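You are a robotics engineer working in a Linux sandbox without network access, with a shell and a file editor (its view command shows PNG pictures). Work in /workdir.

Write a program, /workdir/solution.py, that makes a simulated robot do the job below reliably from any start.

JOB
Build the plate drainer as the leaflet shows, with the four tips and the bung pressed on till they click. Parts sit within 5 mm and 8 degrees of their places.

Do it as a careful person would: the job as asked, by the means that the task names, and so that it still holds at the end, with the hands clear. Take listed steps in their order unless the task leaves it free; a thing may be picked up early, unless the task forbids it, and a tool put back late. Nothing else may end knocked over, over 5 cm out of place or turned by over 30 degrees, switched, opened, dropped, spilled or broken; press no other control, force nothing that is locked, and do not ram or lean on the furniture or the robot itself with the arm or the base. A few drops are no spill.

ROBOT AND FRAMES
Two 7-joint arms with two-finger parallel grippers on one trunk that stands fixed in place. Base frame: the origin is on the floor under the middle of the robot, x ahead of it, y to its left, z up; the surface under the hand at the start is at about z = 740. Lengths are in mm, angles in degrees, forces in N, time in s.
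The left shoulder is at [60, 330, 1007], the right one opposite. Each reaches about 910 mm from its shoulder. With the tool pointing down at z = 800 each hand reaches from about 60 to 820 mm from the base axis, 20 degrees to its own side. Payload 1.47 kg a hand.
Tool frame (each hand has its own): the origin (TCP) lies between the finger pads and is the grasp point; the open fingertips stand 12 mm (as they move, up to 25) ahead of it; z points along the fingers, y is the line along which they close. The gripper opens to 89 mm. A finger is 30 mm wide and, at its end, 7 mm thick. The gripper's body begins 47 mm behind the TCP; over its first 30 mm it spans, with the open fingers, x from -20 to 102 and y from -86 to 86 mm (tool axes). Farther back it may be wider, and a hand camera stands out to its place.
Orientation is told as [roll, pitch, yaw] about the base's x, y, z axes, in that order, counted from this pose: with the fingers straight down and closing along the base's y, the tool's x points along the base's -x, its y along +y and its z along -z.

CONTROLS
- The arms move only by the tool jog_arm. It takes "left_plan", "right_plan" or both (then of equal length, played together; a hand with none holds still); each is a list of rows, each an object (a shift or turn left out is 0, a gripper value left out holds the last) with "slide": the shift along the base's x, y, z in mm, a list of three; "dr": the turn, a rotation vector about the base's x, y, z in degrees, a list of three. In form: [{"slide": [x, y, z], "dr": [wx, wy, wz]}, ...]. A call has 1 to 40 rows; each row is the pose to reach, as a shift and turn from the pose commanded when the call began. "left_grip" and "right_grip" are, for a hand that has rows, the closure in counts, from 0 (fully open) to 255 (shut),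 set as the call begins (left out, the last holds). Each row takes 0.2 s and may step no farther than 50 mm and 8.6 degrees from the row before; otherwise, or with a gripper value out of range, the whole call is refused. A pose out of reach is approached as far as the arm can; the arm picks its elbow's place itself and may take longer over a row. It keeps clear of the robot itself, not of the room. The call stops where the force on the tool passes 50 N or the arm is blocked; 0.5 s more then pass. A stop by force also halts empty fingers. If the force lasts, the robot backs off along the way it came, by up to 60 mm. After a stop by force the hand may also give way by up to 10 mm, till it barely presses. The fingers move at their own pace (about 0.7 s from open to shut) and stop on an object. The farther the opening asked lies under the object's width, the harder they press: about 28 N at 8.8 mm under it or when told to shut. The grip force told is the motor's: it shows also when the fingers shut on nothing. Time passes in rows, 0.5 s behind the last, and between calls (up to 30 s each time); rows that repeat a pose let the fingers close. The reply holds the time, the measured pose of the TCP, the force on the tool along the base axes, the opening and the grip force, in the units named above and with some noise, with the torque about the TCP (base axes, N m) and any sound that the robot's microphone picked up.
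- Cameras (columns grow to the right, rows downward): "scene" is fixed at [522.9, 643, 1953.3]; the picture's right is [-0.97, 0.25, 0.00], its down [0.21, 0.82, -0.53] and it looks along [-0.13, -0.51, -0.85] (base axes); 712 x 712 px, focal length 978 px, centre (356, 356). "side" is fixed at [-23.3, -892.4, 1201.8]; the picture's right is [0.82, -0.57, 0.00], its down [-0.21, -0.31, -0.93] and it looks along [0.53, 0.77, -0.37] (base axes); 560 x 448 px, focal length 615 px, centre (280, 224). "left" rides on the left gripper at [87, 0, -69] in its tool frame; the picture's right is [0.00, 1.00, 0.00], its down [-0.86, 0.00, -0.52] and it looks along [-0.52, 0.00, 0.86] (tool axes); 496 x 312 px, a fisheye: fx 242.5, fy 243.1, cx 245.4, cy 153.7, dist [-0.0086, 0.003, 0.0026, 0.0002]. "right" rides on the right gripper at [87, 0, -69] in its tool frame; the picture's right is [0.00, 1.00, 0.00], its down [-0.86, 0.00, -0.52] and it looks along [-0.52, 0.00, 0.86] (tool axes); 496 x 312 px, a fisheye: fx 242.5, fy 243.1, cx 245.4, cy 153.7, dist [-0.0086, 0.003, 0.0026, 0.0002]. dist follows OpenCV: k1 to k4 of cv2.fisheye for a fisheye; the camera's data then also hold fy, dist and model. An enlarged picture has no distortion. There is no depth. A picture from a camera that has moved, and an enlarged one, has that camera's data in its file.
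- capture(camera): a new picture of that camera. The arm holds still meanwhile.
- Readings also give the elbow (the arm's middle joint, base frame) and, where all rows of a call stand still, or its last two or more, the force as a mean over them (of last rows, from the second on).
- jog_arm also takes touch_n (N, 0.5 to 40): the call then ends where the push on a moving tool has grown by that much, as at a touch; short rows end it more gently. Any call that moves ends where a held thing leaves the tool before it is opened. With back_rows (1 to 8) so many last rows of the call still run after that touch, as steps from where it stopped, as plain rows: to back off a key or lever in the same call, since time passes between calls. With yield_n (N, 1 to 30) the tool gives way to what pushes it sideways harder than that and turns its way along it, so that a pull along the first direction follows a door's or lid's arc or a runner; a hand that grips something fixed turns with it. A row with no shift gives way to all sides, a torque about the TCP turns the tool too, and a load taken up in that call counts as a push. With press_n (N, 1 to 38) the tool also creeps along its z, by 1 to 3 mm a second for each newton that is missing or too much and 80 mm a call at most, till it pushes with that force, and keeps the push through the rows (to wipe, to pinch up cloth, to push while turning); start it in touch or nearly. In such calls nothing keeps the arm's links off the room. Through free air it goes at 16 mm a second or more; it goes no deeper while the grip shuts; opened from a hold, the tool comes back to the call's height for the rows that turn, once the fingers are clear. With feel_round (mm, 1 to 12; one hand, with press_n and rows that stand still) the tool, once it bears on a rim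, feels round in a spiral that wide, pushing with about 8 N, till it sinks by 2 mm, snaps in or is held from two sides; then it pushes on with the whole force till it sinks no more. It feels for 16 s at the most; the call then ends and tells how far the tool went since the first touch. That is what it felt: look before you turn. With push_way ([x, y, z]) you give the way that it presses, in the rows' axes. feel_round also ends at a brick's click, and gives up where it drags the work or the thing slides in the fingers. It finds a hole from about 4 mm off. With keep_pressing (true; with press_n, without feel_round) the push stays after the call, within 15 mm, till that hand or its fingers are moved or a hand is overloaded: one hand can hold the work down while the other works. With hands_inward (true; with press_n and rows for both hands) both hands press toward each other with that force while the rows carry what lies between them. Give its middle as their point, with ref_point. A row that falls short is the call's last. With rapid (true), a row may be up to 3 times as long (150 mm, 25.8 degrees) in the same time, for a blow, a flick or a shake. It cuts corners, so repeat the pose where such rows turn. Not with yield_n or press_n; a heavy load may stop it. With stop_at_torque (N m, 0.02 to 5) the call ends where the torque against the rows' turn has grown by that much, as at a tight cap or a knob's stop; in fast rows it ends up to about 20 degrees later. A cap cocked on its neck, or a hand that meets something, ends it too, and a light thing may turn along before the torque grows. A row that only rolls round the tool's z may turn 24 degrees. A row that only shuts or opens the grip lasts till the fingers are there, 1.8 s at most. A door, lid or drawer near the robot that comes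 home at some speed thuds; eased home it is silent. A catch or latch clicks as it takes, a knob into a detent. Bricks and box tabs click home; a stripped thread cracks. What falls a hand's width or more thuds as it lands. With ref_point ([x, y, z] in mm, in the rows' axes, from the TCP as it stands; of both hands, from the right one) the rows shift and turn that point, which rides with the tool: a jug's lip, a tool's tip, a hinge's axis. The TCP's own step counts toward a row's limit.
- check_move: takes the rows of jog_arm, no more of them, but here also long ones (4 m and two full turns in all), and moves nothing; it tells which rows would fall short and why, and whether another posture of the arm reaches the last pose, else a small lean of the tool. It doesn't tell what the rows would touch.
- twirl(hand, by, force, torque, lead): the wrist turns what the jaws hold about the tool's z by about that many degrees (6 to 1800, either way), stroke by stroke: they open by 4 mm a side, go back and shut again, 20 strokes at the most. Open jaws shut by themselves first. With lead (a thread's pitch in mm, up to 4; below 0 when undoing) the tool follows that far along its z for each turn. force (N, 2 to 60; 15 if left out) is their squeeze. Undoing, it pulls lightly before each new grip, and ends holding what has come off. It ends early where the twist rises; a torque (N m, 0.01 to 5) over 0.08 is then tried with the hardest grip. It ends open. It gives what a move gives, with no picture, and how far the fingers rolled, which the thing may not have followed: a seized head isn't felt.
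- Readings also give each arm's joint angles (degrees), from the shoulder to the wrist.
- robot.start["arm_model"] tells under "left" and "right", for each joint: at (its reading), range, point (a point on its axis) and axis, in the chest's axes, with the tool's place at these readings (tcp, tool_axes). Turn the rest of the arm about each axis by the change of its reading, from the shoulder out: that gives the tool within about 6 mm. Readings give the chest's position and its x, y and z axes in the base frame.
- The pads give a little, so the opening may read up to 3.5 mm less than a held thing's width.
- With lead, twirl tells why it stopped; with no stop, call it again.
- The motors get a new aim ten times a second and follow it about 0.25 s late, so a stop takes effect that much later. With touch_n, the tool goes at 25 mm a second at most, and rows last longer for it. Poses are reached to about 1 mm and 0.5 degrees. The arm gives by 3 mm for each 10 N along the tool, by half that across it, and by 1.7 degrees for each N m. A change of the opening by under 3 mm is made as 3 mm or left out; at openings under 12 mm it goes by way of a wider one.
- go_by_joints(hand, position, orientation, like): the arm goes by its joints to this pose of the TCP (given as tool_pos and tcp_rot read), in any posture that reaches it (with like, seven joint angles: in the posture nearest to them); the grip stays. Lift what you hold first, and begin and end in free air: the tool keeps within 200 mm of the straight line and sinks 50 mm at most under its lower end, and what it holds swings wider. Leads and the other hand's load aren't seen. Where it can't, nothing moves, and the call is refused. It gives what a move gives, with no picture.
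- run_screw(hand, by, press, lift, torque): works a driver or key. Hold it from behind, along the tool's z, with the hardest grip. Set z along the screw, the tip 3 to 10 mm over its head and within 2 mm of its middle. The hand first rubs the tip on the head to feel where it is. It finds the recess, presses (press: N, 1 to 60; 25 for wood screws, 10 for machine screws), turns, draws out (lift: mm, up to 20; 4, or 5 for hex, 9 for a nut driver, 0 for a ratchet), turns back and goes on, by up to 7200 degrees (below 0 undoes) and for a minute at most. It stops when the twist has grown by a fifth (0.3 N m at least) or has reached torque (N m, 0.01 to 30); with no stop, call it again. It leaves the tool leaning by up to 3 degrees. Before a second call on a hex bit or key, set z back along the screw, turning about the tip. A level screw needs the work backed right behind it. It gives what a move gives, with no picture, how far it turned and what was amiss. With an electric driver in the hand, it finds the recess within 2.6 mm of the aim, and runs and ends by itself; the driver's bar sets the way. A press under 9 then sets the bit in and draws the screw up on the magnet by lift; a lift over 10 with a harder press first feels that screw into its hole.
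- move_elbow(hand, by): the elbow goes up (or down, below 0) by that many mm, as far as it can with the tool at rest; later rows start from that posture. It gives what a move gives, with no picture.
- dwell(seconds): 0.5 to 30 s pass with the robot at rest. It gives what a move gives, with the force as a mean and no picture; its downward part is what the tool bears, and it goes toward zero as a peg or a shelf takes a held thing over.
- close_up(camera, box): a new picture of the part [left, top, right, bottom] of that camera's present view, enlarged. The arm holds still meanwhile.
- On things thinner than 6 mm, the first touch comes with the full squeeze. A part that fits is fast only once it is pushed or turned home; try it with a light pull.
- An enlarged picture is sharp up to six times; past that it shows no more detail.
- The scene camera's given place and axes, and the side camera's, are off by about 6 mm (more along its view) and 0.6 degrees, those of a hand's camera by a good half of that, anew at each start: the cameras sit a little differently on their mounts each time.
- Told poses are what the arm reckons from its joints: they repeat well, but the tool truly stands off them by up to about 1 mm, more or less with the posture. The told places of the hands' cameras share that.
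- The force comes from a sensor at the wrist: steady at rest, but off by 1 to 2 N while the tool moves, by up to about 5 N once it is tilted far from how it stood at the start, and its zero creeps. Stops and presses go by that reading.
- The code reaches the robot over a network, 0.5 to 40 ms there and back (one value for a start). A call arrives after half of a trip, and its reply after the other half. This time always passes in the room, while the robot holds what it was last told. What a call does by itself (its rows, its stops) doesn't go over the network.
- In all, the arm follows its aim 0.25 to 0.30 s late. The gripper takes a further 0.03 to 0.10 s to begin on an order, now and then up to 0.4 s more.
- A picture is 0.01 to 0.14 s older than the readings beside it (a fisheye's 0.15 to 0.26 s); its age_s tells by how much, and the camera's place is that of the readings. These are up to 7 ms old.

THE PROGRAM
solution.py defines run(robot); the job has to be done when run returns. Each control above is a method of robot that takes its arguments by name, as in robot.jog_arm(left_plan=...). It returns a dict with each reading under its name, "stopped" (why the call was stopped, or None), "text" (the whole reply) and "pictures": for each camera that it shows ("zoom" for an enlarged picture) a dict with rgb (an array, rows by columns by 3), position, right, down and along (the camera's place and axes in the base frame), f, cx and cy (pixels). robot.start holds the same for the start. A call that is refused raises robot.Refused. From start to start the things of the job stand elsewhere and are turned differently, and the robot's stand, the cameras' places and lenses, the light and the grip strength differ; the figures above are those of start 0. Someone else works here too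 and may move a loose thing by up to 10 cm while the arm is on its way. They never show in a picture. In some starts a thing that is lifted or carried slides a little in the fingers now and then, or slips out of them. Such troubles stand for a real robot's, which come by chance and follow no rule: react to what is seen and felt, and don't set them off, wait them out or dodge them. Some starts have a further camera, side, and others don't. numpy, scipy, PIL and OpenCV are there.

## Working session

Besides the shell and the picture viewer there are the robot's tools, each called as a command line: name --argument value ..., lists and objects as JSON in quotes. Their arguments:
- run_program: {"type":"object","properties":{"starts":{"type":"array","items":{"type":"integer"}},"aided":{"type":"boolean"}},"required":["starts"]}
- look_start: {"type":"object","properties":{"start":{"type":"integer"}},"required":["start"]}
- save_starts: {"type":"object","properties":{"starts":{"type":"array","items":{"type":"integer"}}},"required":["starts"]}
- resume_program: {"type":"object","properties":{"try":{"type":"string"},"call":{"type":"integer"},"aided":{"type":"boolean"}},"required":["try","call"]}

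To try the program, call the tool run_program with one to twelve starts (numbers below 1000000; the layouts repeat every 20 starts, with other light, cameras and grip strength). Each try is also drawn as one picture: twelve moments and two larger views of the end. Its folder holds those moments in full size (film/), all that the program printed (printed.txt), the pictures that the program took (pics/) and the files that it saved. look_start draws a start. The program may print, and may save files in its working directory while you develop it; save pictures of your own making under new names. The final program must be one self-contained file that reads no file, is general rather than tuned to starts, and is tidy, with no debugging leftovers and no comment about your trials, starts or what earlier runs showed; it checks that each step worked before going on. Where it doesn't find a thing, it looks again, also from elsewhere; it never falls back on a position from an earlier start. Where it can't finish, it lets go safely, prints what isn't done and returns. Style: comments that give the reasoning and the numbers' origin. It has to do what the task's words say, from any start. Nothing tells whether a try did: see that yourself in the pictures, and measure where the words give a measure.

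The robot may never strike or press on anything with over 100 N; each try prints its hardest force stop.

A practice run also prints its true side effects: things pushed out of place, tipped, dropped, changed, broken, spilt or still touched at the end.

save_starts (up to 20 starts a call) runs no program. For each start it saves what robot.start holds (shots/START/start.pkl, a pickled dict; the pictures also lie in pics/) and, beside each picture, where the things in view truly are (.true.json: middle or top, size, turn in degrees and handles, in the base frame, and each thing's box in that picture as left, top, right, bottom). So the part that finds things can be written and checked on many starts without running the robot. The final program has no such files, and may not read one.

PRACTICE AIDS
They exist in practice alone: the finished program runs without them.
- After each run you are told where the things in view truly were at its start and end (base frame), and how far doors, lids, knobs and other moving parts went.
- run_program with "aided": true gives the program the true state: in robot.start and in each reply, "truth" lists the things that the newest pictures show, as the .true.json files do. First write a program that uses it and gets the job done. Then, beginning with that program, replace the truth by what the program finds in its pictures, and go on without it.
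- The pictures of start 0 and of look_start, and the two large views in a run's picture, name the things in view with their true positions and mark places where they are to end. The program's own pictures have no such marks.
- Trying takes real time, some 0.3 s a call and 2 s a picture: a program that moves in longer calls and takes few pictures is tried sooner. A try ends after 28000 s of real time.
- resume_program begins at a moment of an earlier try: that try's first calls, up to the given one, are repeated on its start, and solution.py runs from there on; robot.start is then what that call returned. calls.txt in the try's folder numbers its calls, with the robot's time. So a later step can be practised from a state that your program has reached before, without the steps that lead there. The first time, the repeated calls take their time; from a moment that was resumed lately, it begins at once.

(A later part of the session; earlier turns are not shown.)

View /workdir/tmp/scenes0.png

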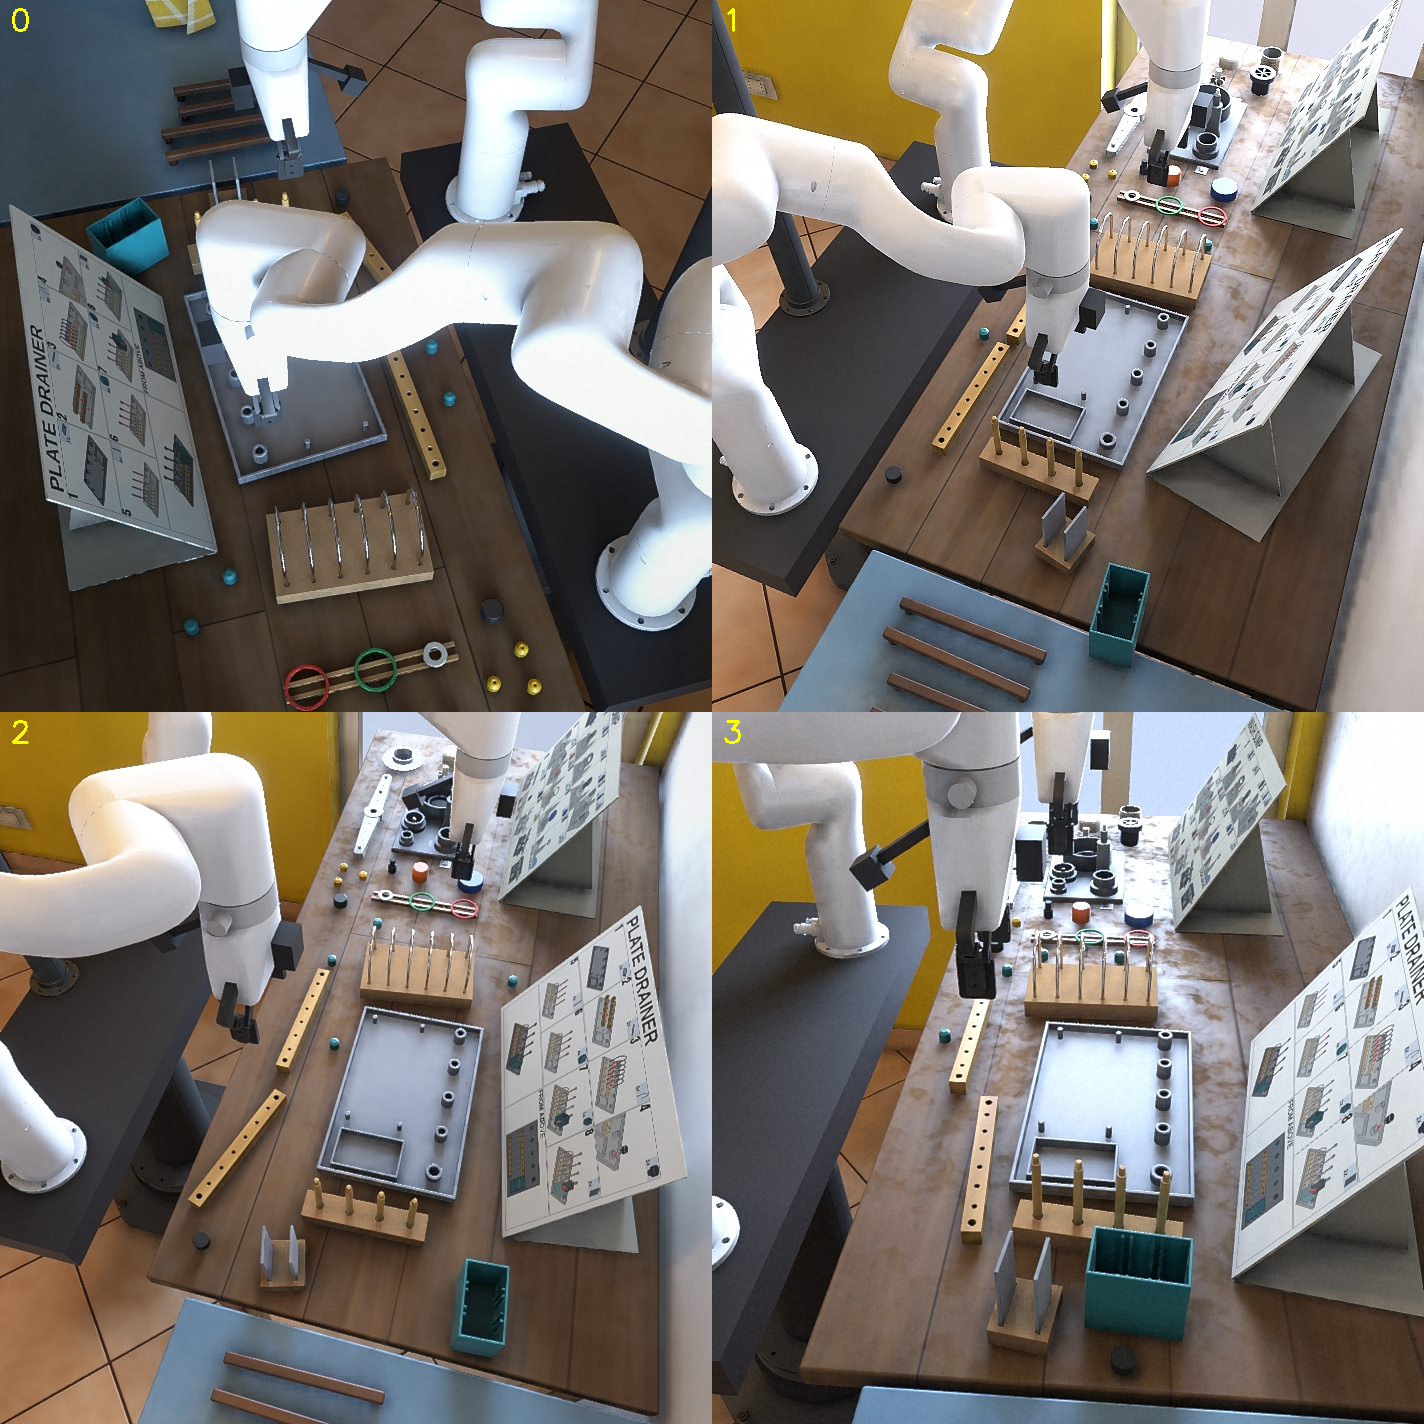

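View /workdir/tmp/scenes1.png

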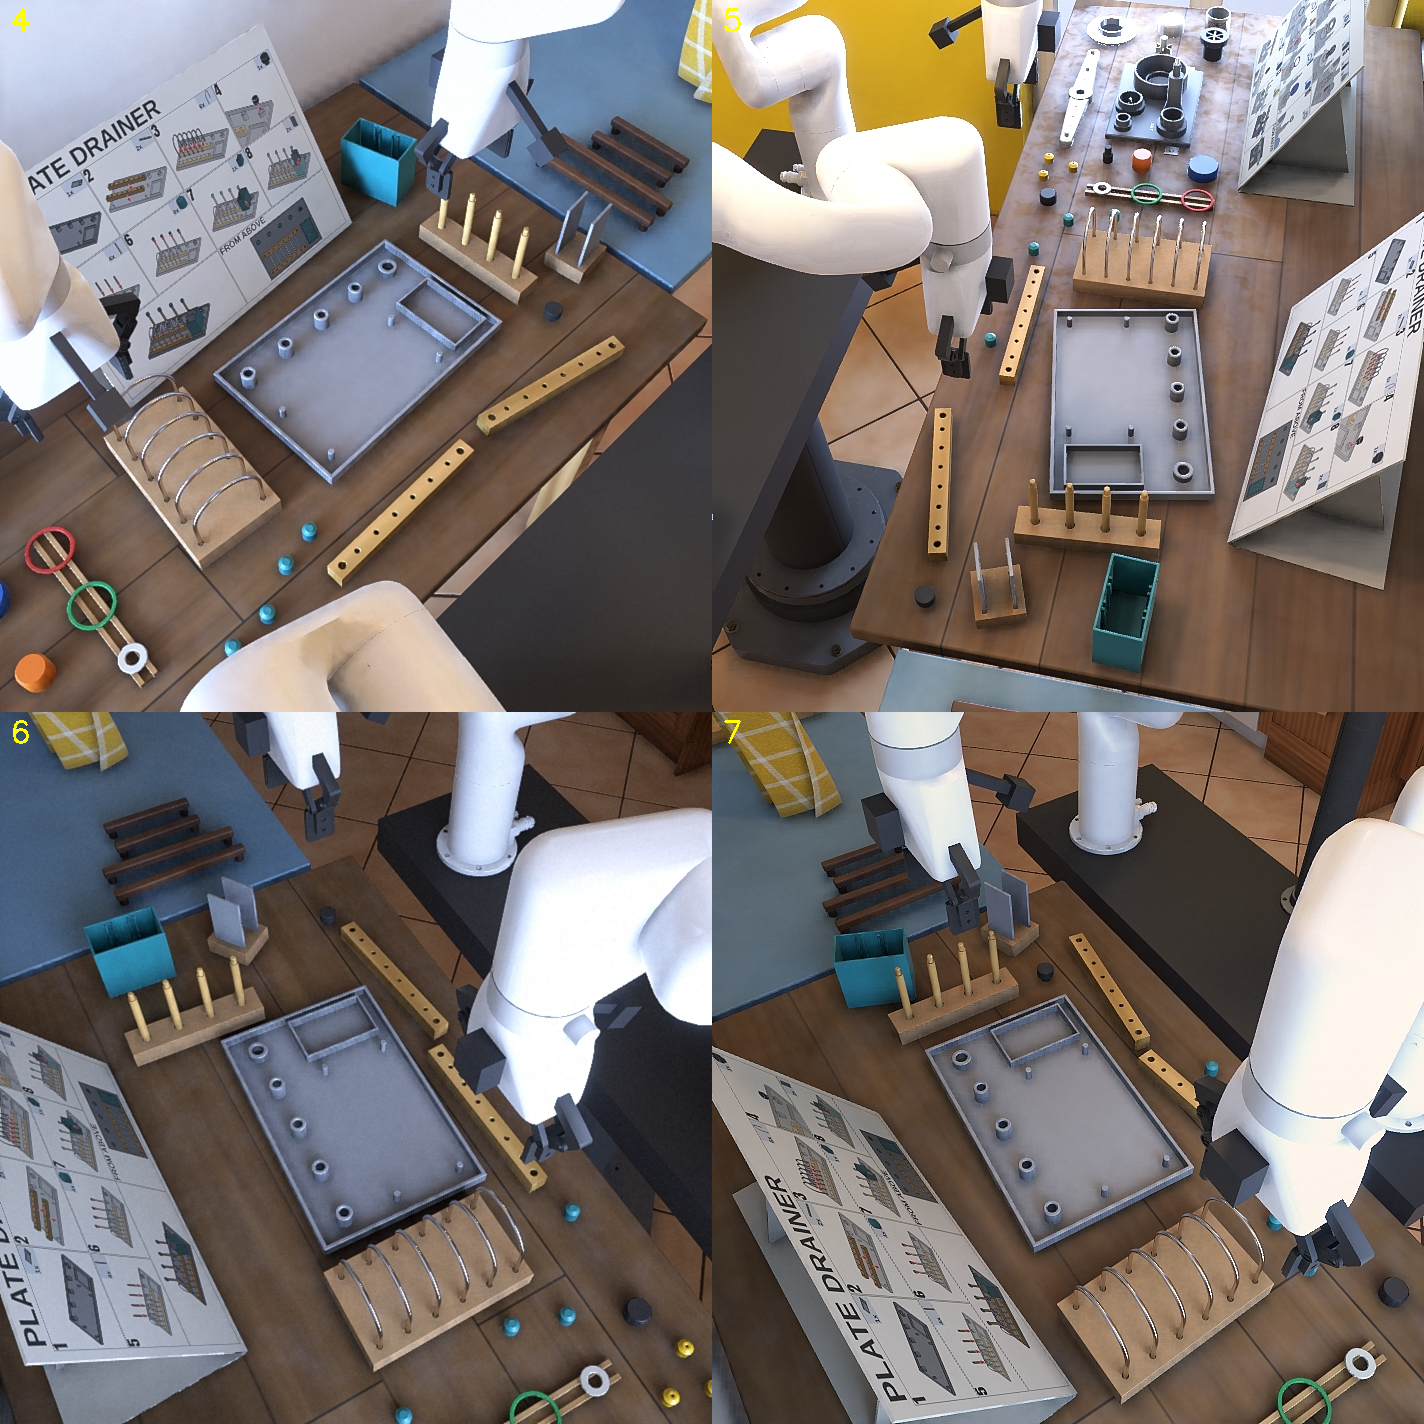

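View /workdir/tmp/scenes2.png

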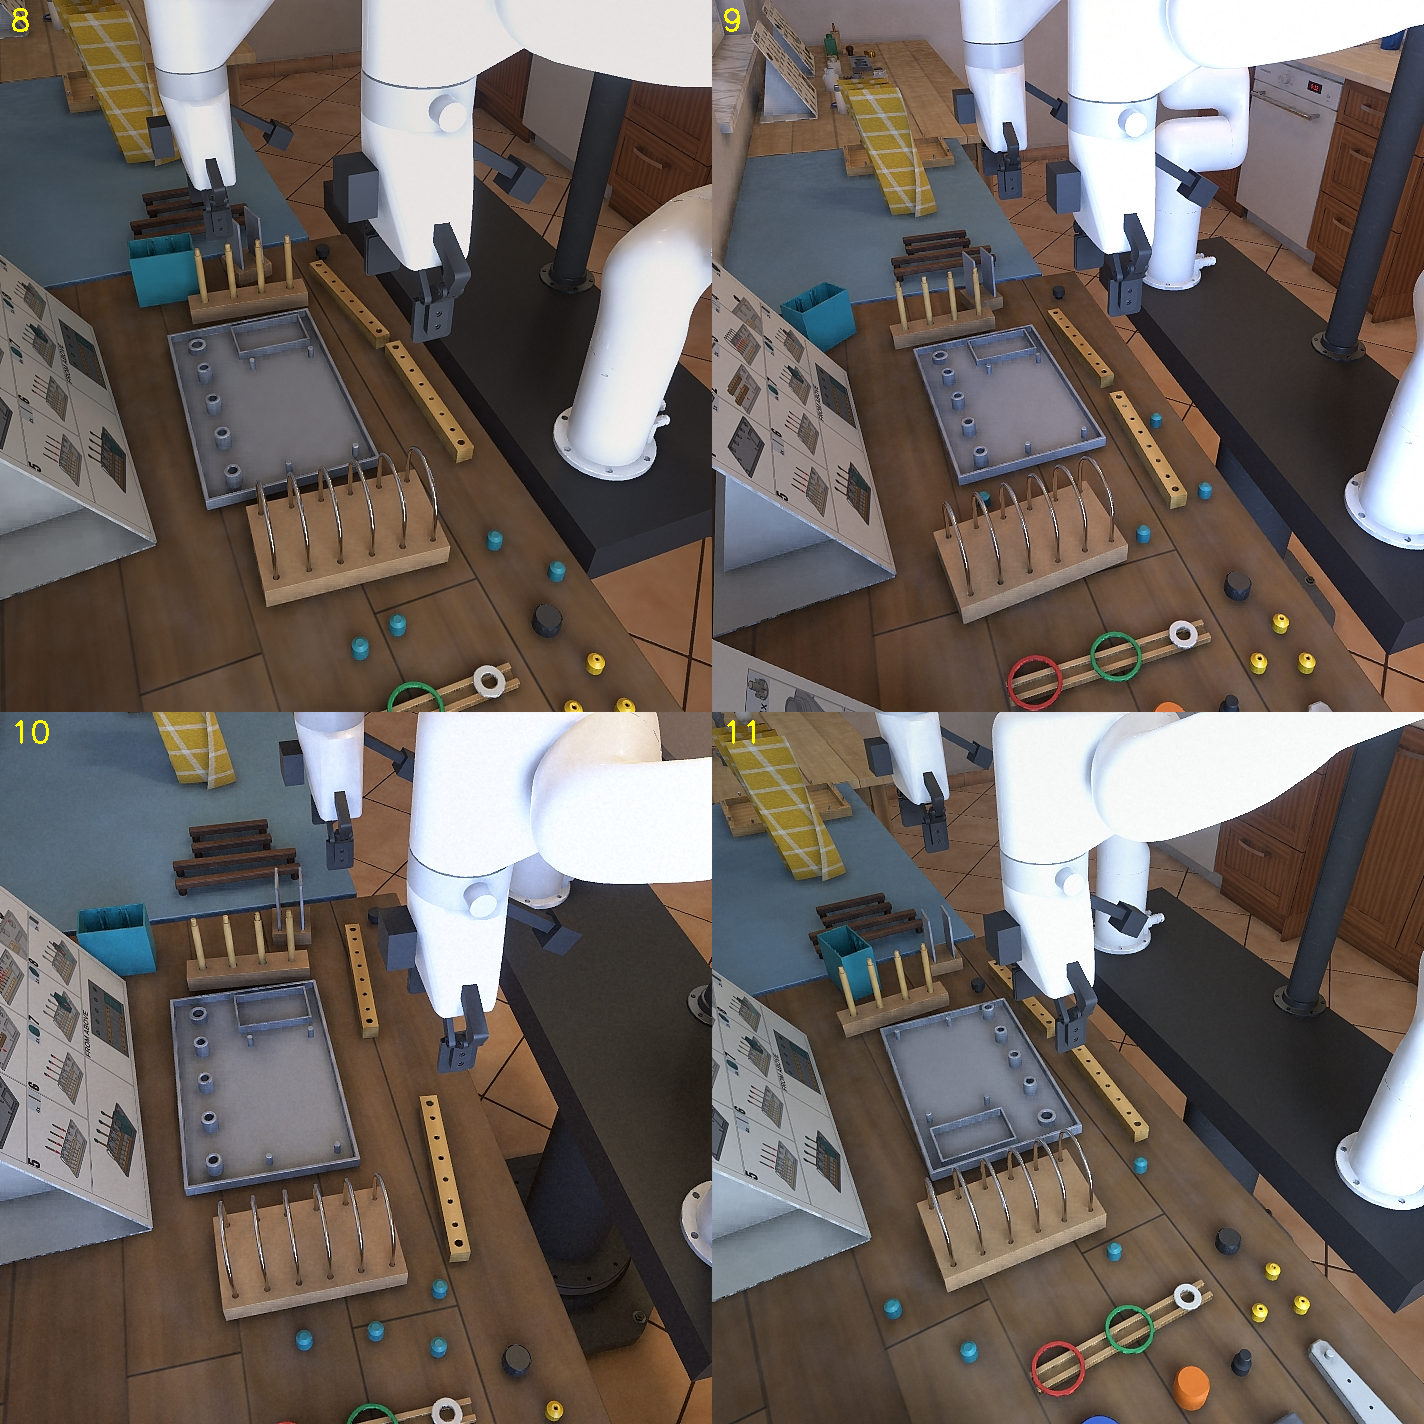

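```bash
cd /workdir; python3 -c "
import json,glob
for s in range(20):
    T={}
    for f in glob.glob(f'shots/{s}/pics/*.true.json'):
        for t in json.load(open(f))['things']:
            T[(t['name'],tuple(t['centre']))]=t
    print('---',s)
    import collections
    by=collections.defaultdict(list)
    for (n,c),t in sorted(T.items()): by[n].append(t)
    for n,l in by.items():
        if n in('plate hoop','glass prong'): l=[l[0],l[-1]]
        print(' ',n,len(by[n]),[ (int(t['centre'][0]),int(t['centre'][1]),int(t['yaw'])) for t in l], l[0]['size'] if s<2 else '',l[0]['foot_top_z'] if n=='drip base' else '',end=';')
    print()
"
```

```text
--- 0
  cutlery divider 2 [(447, -400, -93), (483, -402, -93)] [48.0, 4.0, 102.0] ;  cutlery holder 1 [(628, -349, -64)] [56.0, 96.0, 88.0] ;  drip base 1 [(445, -97, -85)] [320.0, 212.0, 29.0] [740.0, 769.0];  glass prong 4 [(387, -320, -88), (518, -316, -88)] [10.0, 10.0, 114.0] ;  hoop rail 2 [(266, -236, 107), (281, 15, -87)] [220.0, 22.0, 22.0] ;  plate hoop 6 [(333, 203, -5), (502, 190, -5)] [5.0, 90.0, 107.0] ;
--- 1
  cutlery divider 2 [(492, -268, -104), (527, -277, -104)] [48.0, 4.0, 102.0] ;  cutlery holder 1 [(620, -354, 6)] [56.0, 96.0, 88.0] ;  drip base 1 [(437, 37, -91)] [320.0, 212.0, 29.0] [740.0, 769.0];  glass prong 4 [(362, -176, -92), (494, -181, -92)] [10.0, 10.0, 114.0] ;  hoop rail 2 [(273, -89, -92), (285, 153, -91)] [220.0, 22.0, 22.0] ;  plate hoop 6 [(358, 275, 3), (528, 283, 3)] [5.0, 90.0, 107.0] ;
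--- 2
  cutlery divider 2 [(458, -408, -75), (493, -399, -75)]  ;  cutlery holder 1 [(744, -403, -177)]  ;  drip base 1 [(583, -93, -89)]  [740.0, 769.0];  glass prong 4 [(502, -312, -88), (634, -308, -88)]  ;  hoop rail 2 [(354, -247, -107), (379, 16, -93)]  ;  plate hoop 6 [(468, 151, 7), (637, 171, 7)]  ;
--- 3
  cutlery divider 2 [(429, -396, -99), (465, -402, -99)]  ;  cutlery holder 1 [(555, -378, -95)]  ;  drip base 1 [(521, -76, -92)]  [740.0, 769.0];  glass prong 4 [(448, -285, -96), (579, -300, -96)]  ;  hoop rail 2 [(320, 47, -91), (371, -199, 93)]  ;  plate hoop 6 [(400, 179, 0), (570, 180, 0)]  ;
--- 4
  cutlery divider 2 [(361, -315, -83), (397, -311, -83)]  ;  cutlery holder 1 [(681, -219, 106)]  ;  drip base 1 [(468, 17, -87)]  [740.0, 769.0];  glass prong 4 [(406, -213, -88), (538, -207, -88)]  ;  hoop rail 2 [(264, -120, -100), (273, 136, -88)]  ;  plate hoop 6 [(389, 289, -3), (559, 280, -3)]  ;
--- 5
  cutlery divider 2 [(488, -351, -70), (522, -339, -70)]  ;  cutlery holder 1 [(659, -352, 177)]  ;  drip base 1 [(610, -20, -79)]  [740.0, 769.0];  glass prong 4 [(528, -244, -86), (660, -235, -86)]  ;  hoop rail 2 [(393, -202, -76), (436, 87, -89)]  ;  plate hoop 6 [(508, 230, 0), (678, 230, 0)]  ;
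--- 6
  cutlery divider 2 [(456, -336, -56), (486, -316, -56)]  ;  cutlery holder 1 [(618, -345, 86)]  ;  drip base 1 [(467, -6, -92)]  [740.0, 769.0];  glass prong 4 [(518, -207, -93), (650, -214, -93)]  ;  hoop rail 2 [(314, -157, -84), (323, 86, -88)]  ;  plate hoop 6 [(408, 230, 0), (578, 230, 0)]  ;
--- 7
  cutlery divider 2 [(313, -193, -71), (347, -182, -71)]  ;  cutlery holder 1 [(539, -193, -113)]  ;  drip base 1 [(446, 122, -94)]  [740.0, 769.0];  glass prong 4 [(402, -96, -92), (534, -101, -92)]  ;  hoop rail 2 [(272, -11, -99), (288, 229, -83)]  ;  plate hoop 6 [(389, 394, 2), (559, 401, 2)]  ;
--- 8
  cutlery divider 2 [(367, -209, -77), (402, -200, -77)]  ;  cutlery holder 1 [(517, -188, 85)]  ;  drip base 1 [(440, 105, -92)]  [740.0, 769.0];  glass prong 4 [(341, -100, -95), (473, -111, -95)]  ;  hoop rail 2 [(241, 185, -89), (264, -53, 98)]  ;  plate hoop 6 [(332, 362, -5), (501, 348, -5)]  ;
--- 9
  cutlery divider 2 [(433, -344, -77), (468, -335, -77)]  ;  cutlery holder 1 [(739, -304, -50)]  ;  drip base 1 [(482, -49, -87)]  [740.0, 769.0];  glass prong 4 [(470, -265, -87), (602, -257, -87)]  ;  hoop rail 2 [(320, 128, -91), (327, -134, -84)]  ;  plate hoop 6 [(435, 239, 6), (603, 258, 6)]  ;
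--- 10
  cutlery divider 2 [(458, -296, -99), (494, -302, -99)]  ;  cutlery holder 1 [(739, -280, -92)]  ;  drip base 1 [(571, -8, -91)]  [740.0, 769.0];  glass prong 4 [(490, -206, -94), (622, -216, -94)]  ;  hoop rail 2 [(373, 190, 84), (395, -162, -96)]  ;  plate hoop 6 [(464, 257, 0), (634, 256, 0)]  ;
--- 11
  cutlery divider 2 [(380, -405, -94), (416, -407, -94)]  ;  cutlery holder 1 [(558, -421, -168)]  ;  drip base 1 [(469, -84, 85)]  [740.0, 769.0];  glass prong 4 [(456, -300, -89), (588, -297, -89)]  ;  hoop rail 2 [(308, 24, 88), (318, -232, -88)]  ;  plate hoop 6 [(438, 174, -3), (608, 165, -3)]  ;
--- 12
  cutlery divider 2 [(545, -332, -63), (577, -316, -63)]  ;  cutlery holder 1 [(673, -353, 142)]  ;  drip base 1 [(593, -40, -90)]  [740.0, 769.0];  glass prong 4 [(512, -244, -90), (644, -245, -90)]  ;  hoop rail 2 [(412, -255, -91), (433, 83, -96)]  ;  plate hoop 6 [(555, 289, -10), (722, 260, -10)]  ;
--- 13
  cutlery divider 2 [(576, -280, -106), (611, -290, -106)]  ;  cutlery holder 1 [(756, -268, 29)]  ;  drip base 1 [(558, 5, -93)]  [740.0, 769.0];  glass prong 4 [(479, -203, -89), (611, -201, -89)]  ;  hoop rail 2 [(362, -118, -74), (377, 149, -95)]  ;  plate hoop 6 [(458, 280, 0), (628, 280, 0)]  ;
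--- 14
  cutlery divider 2 [(379, -177, -94), (415, -180, -94)]  ;  cutlery holder 1 [(635, -191, 155)]  ;  drip base 1 [(480, 122, -93)]  [740.0, 769.0];  glass prong 4 [(403, -91, -94), (534, -100, -94)]  ;  hoop rail 2 [(305, 256, -90), (317, -66, -93)]  ;  plate hoop 6 [(370, 397, -9), (538, 372, -9)]  ;
--- 15
  cutlery divider 2 [(303, -260, -86), (339, -257, -86)]  ;  cutlery holder 1 [(532, -297, -38)]  ;  drip base 1 [(432, 69, -98)]  [740.0, 769.0];  glass prong 4 [(376, -143, -95), (507, -156, -95)]  ;  hoop rail 2 [(223, 95, -90), (269, -21, -87)]  ;  plate hoop 6 [(350, 321, -1), (520, 317, -1)]  ;
--- 16
  cutlery divider 2 [(520, -298, -101), (555, -305, -101)]  ;  cutlery holder 1 [(792, -261, 73)]  ;  drip base 1 [(554, 2, -92)]  [740.0, 769.0];  glass prong 4 [(533, -218, -90), (665, -218, -90)]  ;  hoop rail 2 [(386, -140, 97), (391, 121, -97)]  ;  plate hoop 6 [(458, 280, 0), (628, 280, 0)]  ;
--- 17
  cutlery divider 2 [(431, -399, -91), (467, -400, -91)]  ;  cutlery holder 1 [(634, -396, 37)]  ;  drip base 1 [(557, -82, -96)]  [740.0, 769.0];  glass prong 4 [(563, -303, -85), (694, -291, -85)]  ;  hoop rail 2 [(341, -250, -96), (386, 85, -99)]  ;  plate hoop 6 [(458, 196, -4), (627, 183, -4)]  ;
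--- 18
  cutlery divider 2 [(466, -246, -80), (502, -240, -80)]  ;  cutlery holder 1 [(652, -204, 123)]  ;  drip base 1 [(485, 50, -90)]  [740.0, 769.0];  glass prong 4 [(397, -155, -90), (529, -155, -90)]  ;  hoop rail 2 [(277, -57, -85), (314, 280, -98)]  ;  plate hoop 6 [(403, 357, 5), (573, 373, 5)]  ;
--- 19
  cutlery divider 2 [(401, -401, -89), (437, -400, -89)]  ;  cutlery holder 1 [(545, -446, 68)]  ;  drip base 1 [(502, -95, -89)]  [740.0, 769.0];  glass prong 4 [(438, -307, -90), (570, -308, -90)]  ;  hoop rail 2 [(283, -26, -88), (314, -295, 114)]  ;  plate hoop 6 [(432, 193, 2), (602, 199, 2)]  ;
```

```bash
cd /workdir; python3 -c "
import cv2,numpy as np
a=cv2.imread('tmp/scenes3.png');b=cv2.imread('tmp/scenes4.png')
cv2.imwrite('tmp/s34.png',cv2.resize(np.hstack([a,b]),None,fx=0.66,fy=0.66,interpolation=cv2.INTER_AREA))
"
cat > solution.py <<'EOF'
import numpy as np
def run(robot):
    print(robot.start.get('truth'))
    r = robot.close_up(camera='scene', box=[20, 20, 370, 370])
    print(r['text'])
    print({k:(v if k!='rgb' else v.shape) for k,v in r['pictures']['zoom'].items()})
    for box in ([0,100,180,280],[130,40,310,220],[30,220,210,400],[170,140,350,320],[200,220,520,500], [340,100,480,240],[520,170,640,290],[410,180,550,320],[100,370,300,570],[220,500,340,660],[500,260,640,400]):
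        r = robot.close_up(camera='scene', box=box)
    r = robot.capture(camera='left')
    print(r['text'])
    r = robot.close_up(camera='right', box=[150,50,350,200])
    print({k:(v if k!='rgb' else v.shape) for k,v in r['pictures']['zoom'].items()})
    r = robot.jog_arm(left_plan=[{'slide':[0,0,20]}])
    print(r['text']); print(r.keys(), list(r['pictures']))
    print(r.get('truth'))
EOF
```

```text
(no output)
```

View /workdir/tmp/s34.png

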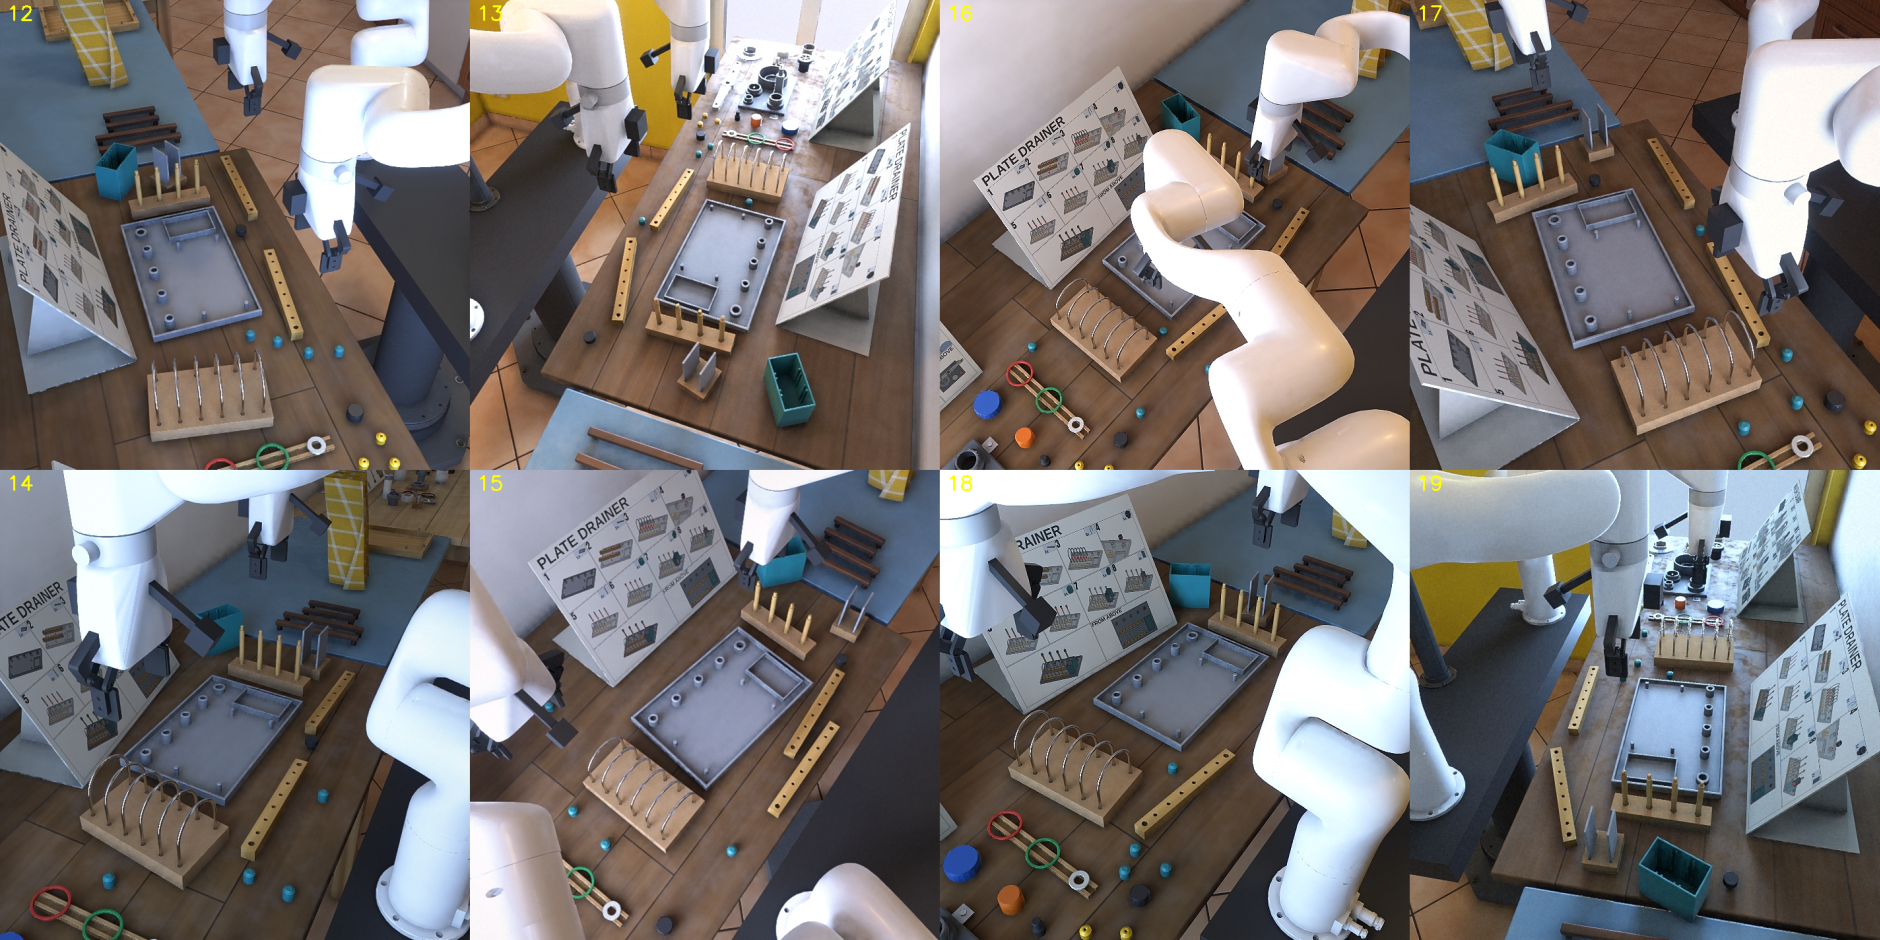

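run_program --starts '[4]' --aided true

```text
start 4: the program ran to its end; ended at 1 s after 15 calls; force stops 0; side effects: none; picture: runs/002_start4/film.png
truly, at the start (base frame, mm): drip base middle [468.0, 17.0, 754.0], turned -87.0 degrees; hoop rail middle [273.0, 136.0, 751.0], turned -88.0 degrees; hoop rail middle [264.0, -120.0, 751.0], turned -100.0 degrees; plate hoop middle [389.0, 289.0, 798.0], turned -3.0 degrees; plate hoop middle [423.0, 287.0, 798.0], turned -3.0 degrees; plate hoop middle [457.0, 285.0, 798.0], turned -3.0 degrees; plate hoop middle [491.0, 284.0, 798.0], turned -3.0 degrees; plate hoop middle [525.0, 282.0, 798.0], turned -3.0 degrees; plate hoop middle [559.0, 280.0, 798.0], turned -3.0 degrees; glass prong middle [406.0, -213.0, 801.0], turned -88.0 degrees; glass prong middle [450.0, -211.0, 801.0], turned -88.0 degrees; glass prong middle [494.0, -209.0, 801.0], turned -88.0 degrees; glass prong middle [538.0, -207.0, 801.0], turned -88.0 degrees; cutlery holder middle [681.0, -219.0, 784.0], turned 106.0 degrees; cutlery divider middle [361.0, -315.0, 795.0], turned -83.0 degrees; cutlery divider middle [397.0, -311.0, 795.0], turned -83.0 degrees
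truly, at the end (base frame, mm): drip base middle [468.0, 17.0, 754.0], turned -87.0 degrees; hoop rail middle [273.0, 136.0, 751.0], turned -88.0 degrees; hoop rail middle [264.0, -120.0, 751.0], turned -100.0 degrees; plate hoop middle [389.0, 289.0, 798.0], turned -3.0 degrees; plate hoop middle [423.0, 287.0, 798.0], turned -3.0 degrees; plate hoop middle [457.0, 285.0, 798.0], turned -3.0 degrees; plate hoop middle [491.0, 284.0, 798.0], turned -3.0 degrees; plate hoop middle [525.0, 282.0, 798.0], turned -3.0 degrees; plate hoop middle [559.0, 280.0, 798.0], turned -3.0 degrees; glass prong middle [406.0, -213.0, 801.0], turned -88.0 degrees; glass prong middle [450.0, -211.0, 801.0], turned -88.0 degrees; glass prong middle [494.0, -209.0, 801.0], turned -88.0 degrees; glass prong middle [538.0, -207.0, 801.0], turned -88.0 degrees; cutlery holder middle [681.0, -219.0, 784.0], turned 106.0 degrees; cutlery divider middle [361.0, -315.0, 795.0], turned -83.0 degrees; cutlery divider middle [397.0, -311.0, 795.0], turned -83.0 degrees
'right_tcp_rot', 'right_ft_force', 'right_torque', 'right_opening', 'right_finger_force', 'right_joint angles', 'right_elbow', "left joints allow a turn about the tool's z of", 'chest position', 'chest axes', 'truth', 'pictures']) []
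[{'name': 'drip base', 'centre': [468.0, 17.0, 754.0], 'size': [320.0, 212.0, 29.0], 'yaw': -87.0, 'tilt': 0, 'foot_top_z': [740.0, 769.0]}, {'name': 'hoop rail', 'centre': [273.0, 136.0, 751.0], 'size': [220.0, 22.0, 22.0], 'yaw': -88.0, 'tilt': 0, 'foot_top_z': [740.0, 762.0]}, {'name': 'hoop rail', 'centre': [264.0, -120.0, 751.0], 'size': [220.0, 22.0, 22.0], 'yaw': -100.0, 'tilt': 0, 'foot_top_z': [740.0, 762.0]}, {'name': 'plate hoop', 'centre': [389.0, 289.0, 798.0], 'size': [5.0, 90.0, 107.0], 'yaw': -3.0, 'tilt': 0, 'foot_top_z': [744.0, 851.0]}, {'name': 'plate hoop', 'centre': [423.0, 287.0, 798.0], 'size': [5.0, 90.0, 107.0], 'yaw': -3.0, 'tilt': 0, 'foot_top_z': [744.0, 851.0]}, {'name': 'plate hoop', 'centre': [457.0, 285.0, 798.0], 'size': [5.0, 90.0, 107.0], 'yaw': -3.0, 'tilt': 0, 'foot_top_z': [744.0, 851.0]}, {'name': 'plate hoop', 'centre': [491.0, 284.0, 798.0], 'size': [5.0, 90.0, 107.0], 'yaw': -3.0, 'tilt': 0, 'foot_top_z': [744.0, 851.0]}, {'name': 'plate hoop', 'centre': [525.0, 282.0, 798.0], 'size': [5.0, 90.0, 107.0], 'yaw': -3.0, 'tilt': 0, 'foot_top_z': [744.0, 851.0]}, {'name': 'plate hoop', 'centre': [559.0, 280.0, 798.0], 'size': [5.0, 90.0, 107.0], 'yaw': -3.0, 'tilt': 0, 'foot_top_z': [744.0, 851.0]}, {'name': 'glass prong', 'centre': [406.0, -213.0, 801.0], 'size': [10.0, 10.0, 114.0], 'yaw': -88.0, 'tilt': 0, 'foot_top_z': [744.0, 858.0]}, {'name': 'glass prong', 'centre': [450.0, -211.0, 801.0], 'size': [10.0, 10.0, 114.0], 'yaw': -88.0, 'tilt': 0, 'foot_top_z': [744.0, 858.0]}, {'name': 'glass prong', 'centre': [494.0, -209.0, 801.0], 'size': [10.0, 10.0, 114.0], 'yaw': -88.0, 'tilt': 0, 'foot_top_z': [744.0, 858.0]}, {'name': 'glass prong', 'centre': [538.0, -207.0, 801.0], 'size': [10.0, 10.0, 114.0], 'yaw': -88.0, 'tilt': 0, 'foot_top_z':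 [744.0, 858.0]}, {'name': 'cutlery holder', 'centre': [681.0, -219.0, 784.0], 'size': [56.0, 96.0, 88.0], 'yaw': 106.0, 'tilt': 0, 'foot_top_z': [740.0, 828.0]}, {'name': 'cutlery divider', 'centre': [361.0, -315.0, 795.0], 'size': [48.0, 4.0, 102.0], 'yaw': -83.0, 'tilt': 0, 'foot_top_z': [744.0, 846.0]}, {'name': 'cutlery divider', 'centre': [397.0, -311.0, 795.0], 'size': [48.0, 4.0, 102.0], 'yaw': -83.0, 'tilt': 0, 'foot_top_z': [744.0, 846.0]}]
```

```bash
cd /workdir; ls runs/002_start4 runs/002_start4/pics; cut -c1-400 runs/002_start4/printed.txt | sed -n 2,100p; cat runs/002_start4/calls.txt | cut -c1-200
```

```text
runs/002_start4:
calls.txt
film
film.png
pics
printed.txt
solution.py

runs/002_start4/pics:
000_left.json
000_left.png
000_right.json
000_right.png
000_scene.json
000_scene.png
000_side.json
000_side.png
001_zoom.json
001_zoom.png
002_zoom.json
002_zoom.png
003_zoom.json
003_zoom.png
004_zoom.json
004_zoom.png
005_zoom.json
005_zoom.png
006_zoom.json
006_zoom.png
007_zoom.json
007_zoom.png
008_zoom.json
008_zoom.png
009_zoom.json
009_zoom.png
010_zoom.json
010_zoom.png
011_zoom.json
011_zoom.png
012_zoom.json
012_zoom.png
013_left.json
013_left.png
014_zoom.json
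014_zoom.png
2.03 times; it has an f, cx and cy of its own
{'position': array([  21.1,  446.6, 1625.4]), 'right': array([-0.6928, -0.7211,  0.    ]), 'down': array([-0.5909,  0.5676, -0.5733]), 'along': array([ 0.4134, -0.3972, -0.8193]), 'f': 1670.3, 'cx': 683.5, 'cy': 683.5, 'age_s': 0.038, 'rgb': (712, 712, 3)}
taken
{'position': array([ 360.3, -125.7, 1062.5]), 'right': array([-6.e-04,  1.e+00, -9.e-04]), 'down': array([0.8572, 0.0009, 0.5152]), 'along': array([ 5.152e-01, -5.000e-04, -8.572e-01]), 'f': 527.4, 'cx': 234.8, 'cy': 322.5, 'age_s': 0.226, 'rgb': (496, 496, 3)}
t: 1.2
left_tool_pos: [497.9, 353.9, 998.4]
left_tcp_rot: [0.0, 0.0, 0.0]
left_ft_force: [-0.1, 0.1, -0.4]
left_torque: [-0.01, 0.01, 0.0]
left_opening: 88.8
left_finger_force: 0.1
left_joint angles: [-82.1, 62.0, 112.5, 114.5, -55.1, 96.4, -139.9]
left_elbow: [142.0, 569.9, 1162.0]
right_tool_pos: [445.7, -125.2, 993.8]
right_tcp_rot: [0.0, 0.1, 0.0]
right_ft_force: [0.1, -0.2, 0.0]
right_torque: [0.03, 0.02, 0.0]
right_opening: 88.8
right_finger_force: 0.1
right_joint angles: [42.6, -7.4, -13.9, 120.3, -1.9, 66.9, -150.4]
right_elbow: [78.1, -330.0, 1303.8]
left joints allow a turn about the tool's z of: [40.0, -350.0]
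chest position: [-0.0, -0.2, 1007.1]
chest axes: [[1.0, 0.0, 0.0], [0.0, 1.0, 0.0], [0.0, 0.0, 1.0]]
dict_keys(['stopped', 'text', 't', 'left_tool_pos', 'left_tcp_rot', 'left_ft_force', 'left_torque', 'left_opening', 'left_finger_force', 'left_joint angles', 'left_elbow', 'right_tool_pos', 'right_tcp_rot', 'right_ft_force', 'right_torque', 'right_opening', 'right_finger_force', 'right_joint angles', 'right_elbow', "left joints allow a turn about the tool's z of", 'chest position', 'chest axes', '
[{'name': 'drip base', 'centre': [468.0, 17.0, 754.0], 'size': [320.0, 212.0, 29.0], 'yaw': -87.0, 'tilt': 0, 'foot_top_z': [740.0, 769.0]}, {'name': 'hoop rail', 'centre': [273.0, 136.0, 751.0], 'size': [220.0, 22.0, 22.0], 'yaw': -88.0, 'tilt': 0, 'foot_top_z': [740.0, 762.0]}, {'name': 'hoop rail', 'centre': [264.0, -120.0, 751.0], 'size': [220.0, 22.0, 22.0], 'yaw': -100.0, 'tilt': 0, 'foot_to
1 0.1 s close_up
2 0.1 s close_up
3 0.1 s close_up
4 0.1 s close_up
5 0.2 s close_up
6 0.2 s close_up
7 0.2 s close_up
8 0.3 s close_up
9 0.3 s close_up
10 0.3 s close_up
11 0.3 s close_up
12 0.4 s close_up
13 0.4 s capture
14 0.4 s close_up
15 1.2 s jog_arm
```

View /workdir/runs/002_start4/film.png

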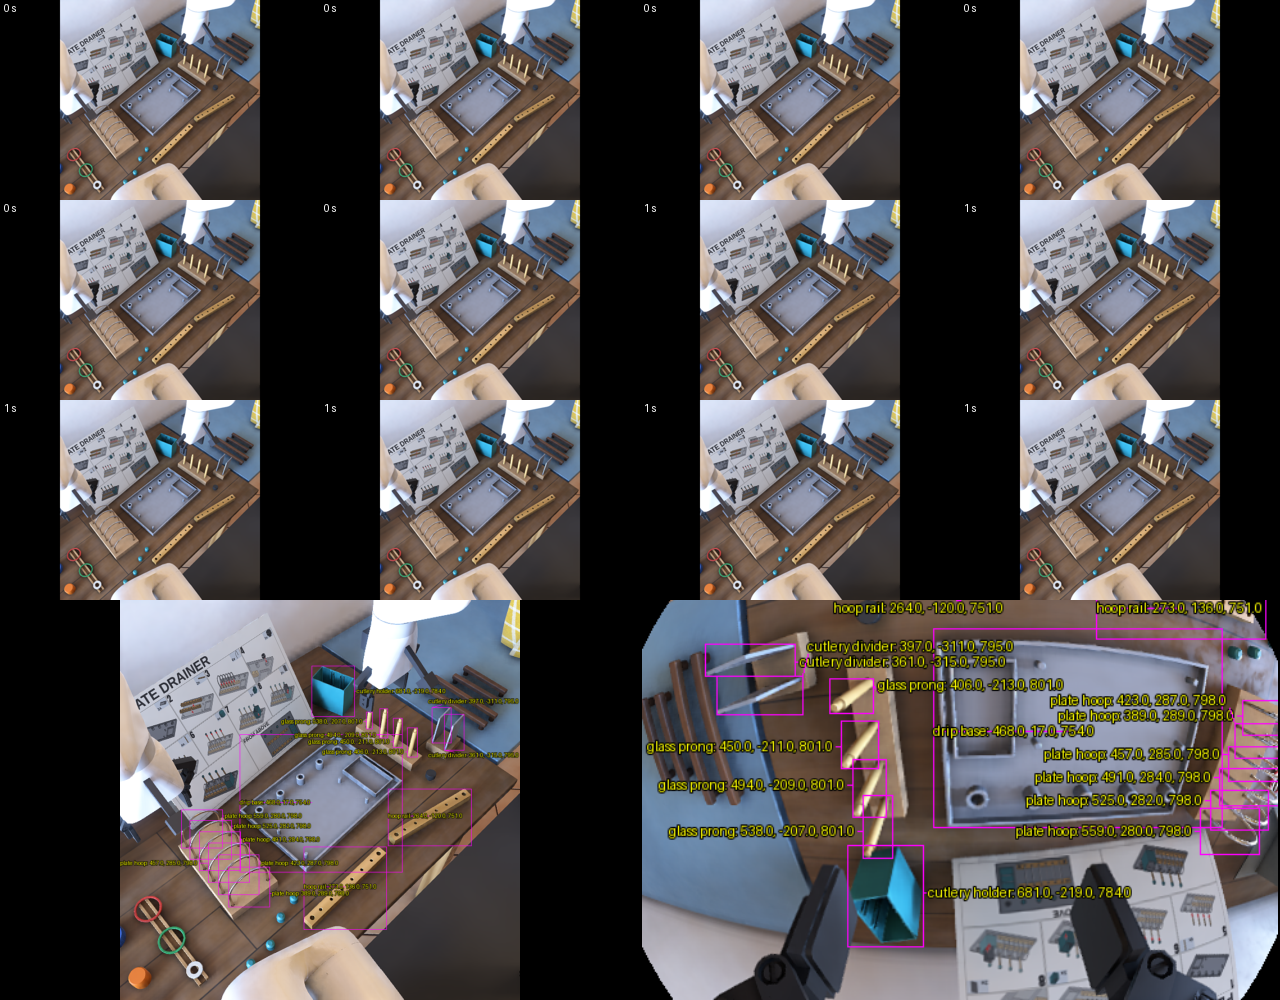

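```bash
cd /workdir; cat > mont.py <<'EOF'
import sys,cv2,numpy as np
# usage: mont.py out cols scale files...
out,cols,sc=sys.argv[1],int(sys.argv[2]),float(sys.argv[3])
ims=[]
for f in sys.argv[4:]:
    im=cv2.imread(f)
    im=cv2.resize(im,None,fx=sc,fy=sc,interpolation=cv2.INTER_AREA if sc<1 else cv2.INTER_CUBIC)
    cv2.putText(im,f.split('/')[-1][:-4],(4,14),0,0.5,(0,255,255),1)
    ims.append(im)
h=max(i.shape[0] for i in ims);w=max(i.shape[1] for i in ims)
rows=(len(ims)+cols-1)//cols
M=np.zeros((rows*h,cols*w,3),np.uint8)
for k,i in enumerate(ims):
    M[k//cols*h:k//cols*h+i.shape[0],k%cols*w:k%cols*w+i.shape[1]]=i
cv2.imwrite(out,M)
EOF
P=runs/002_start4/pics; python3 mont.py tmp/a.png 2 1 $P/002_zoom.png $P/003_zoom.png $P/004_zoom.png $P/005_zoom.png;  python3 mont.py tmp/b.png 3 0.85 $P/006_zoom.png $P/007_zoom.png $P/008_zoom.png $P/009_zoom.png $P/010_zoom.png $P/011_zoom.png
```

```text
(no output)
```

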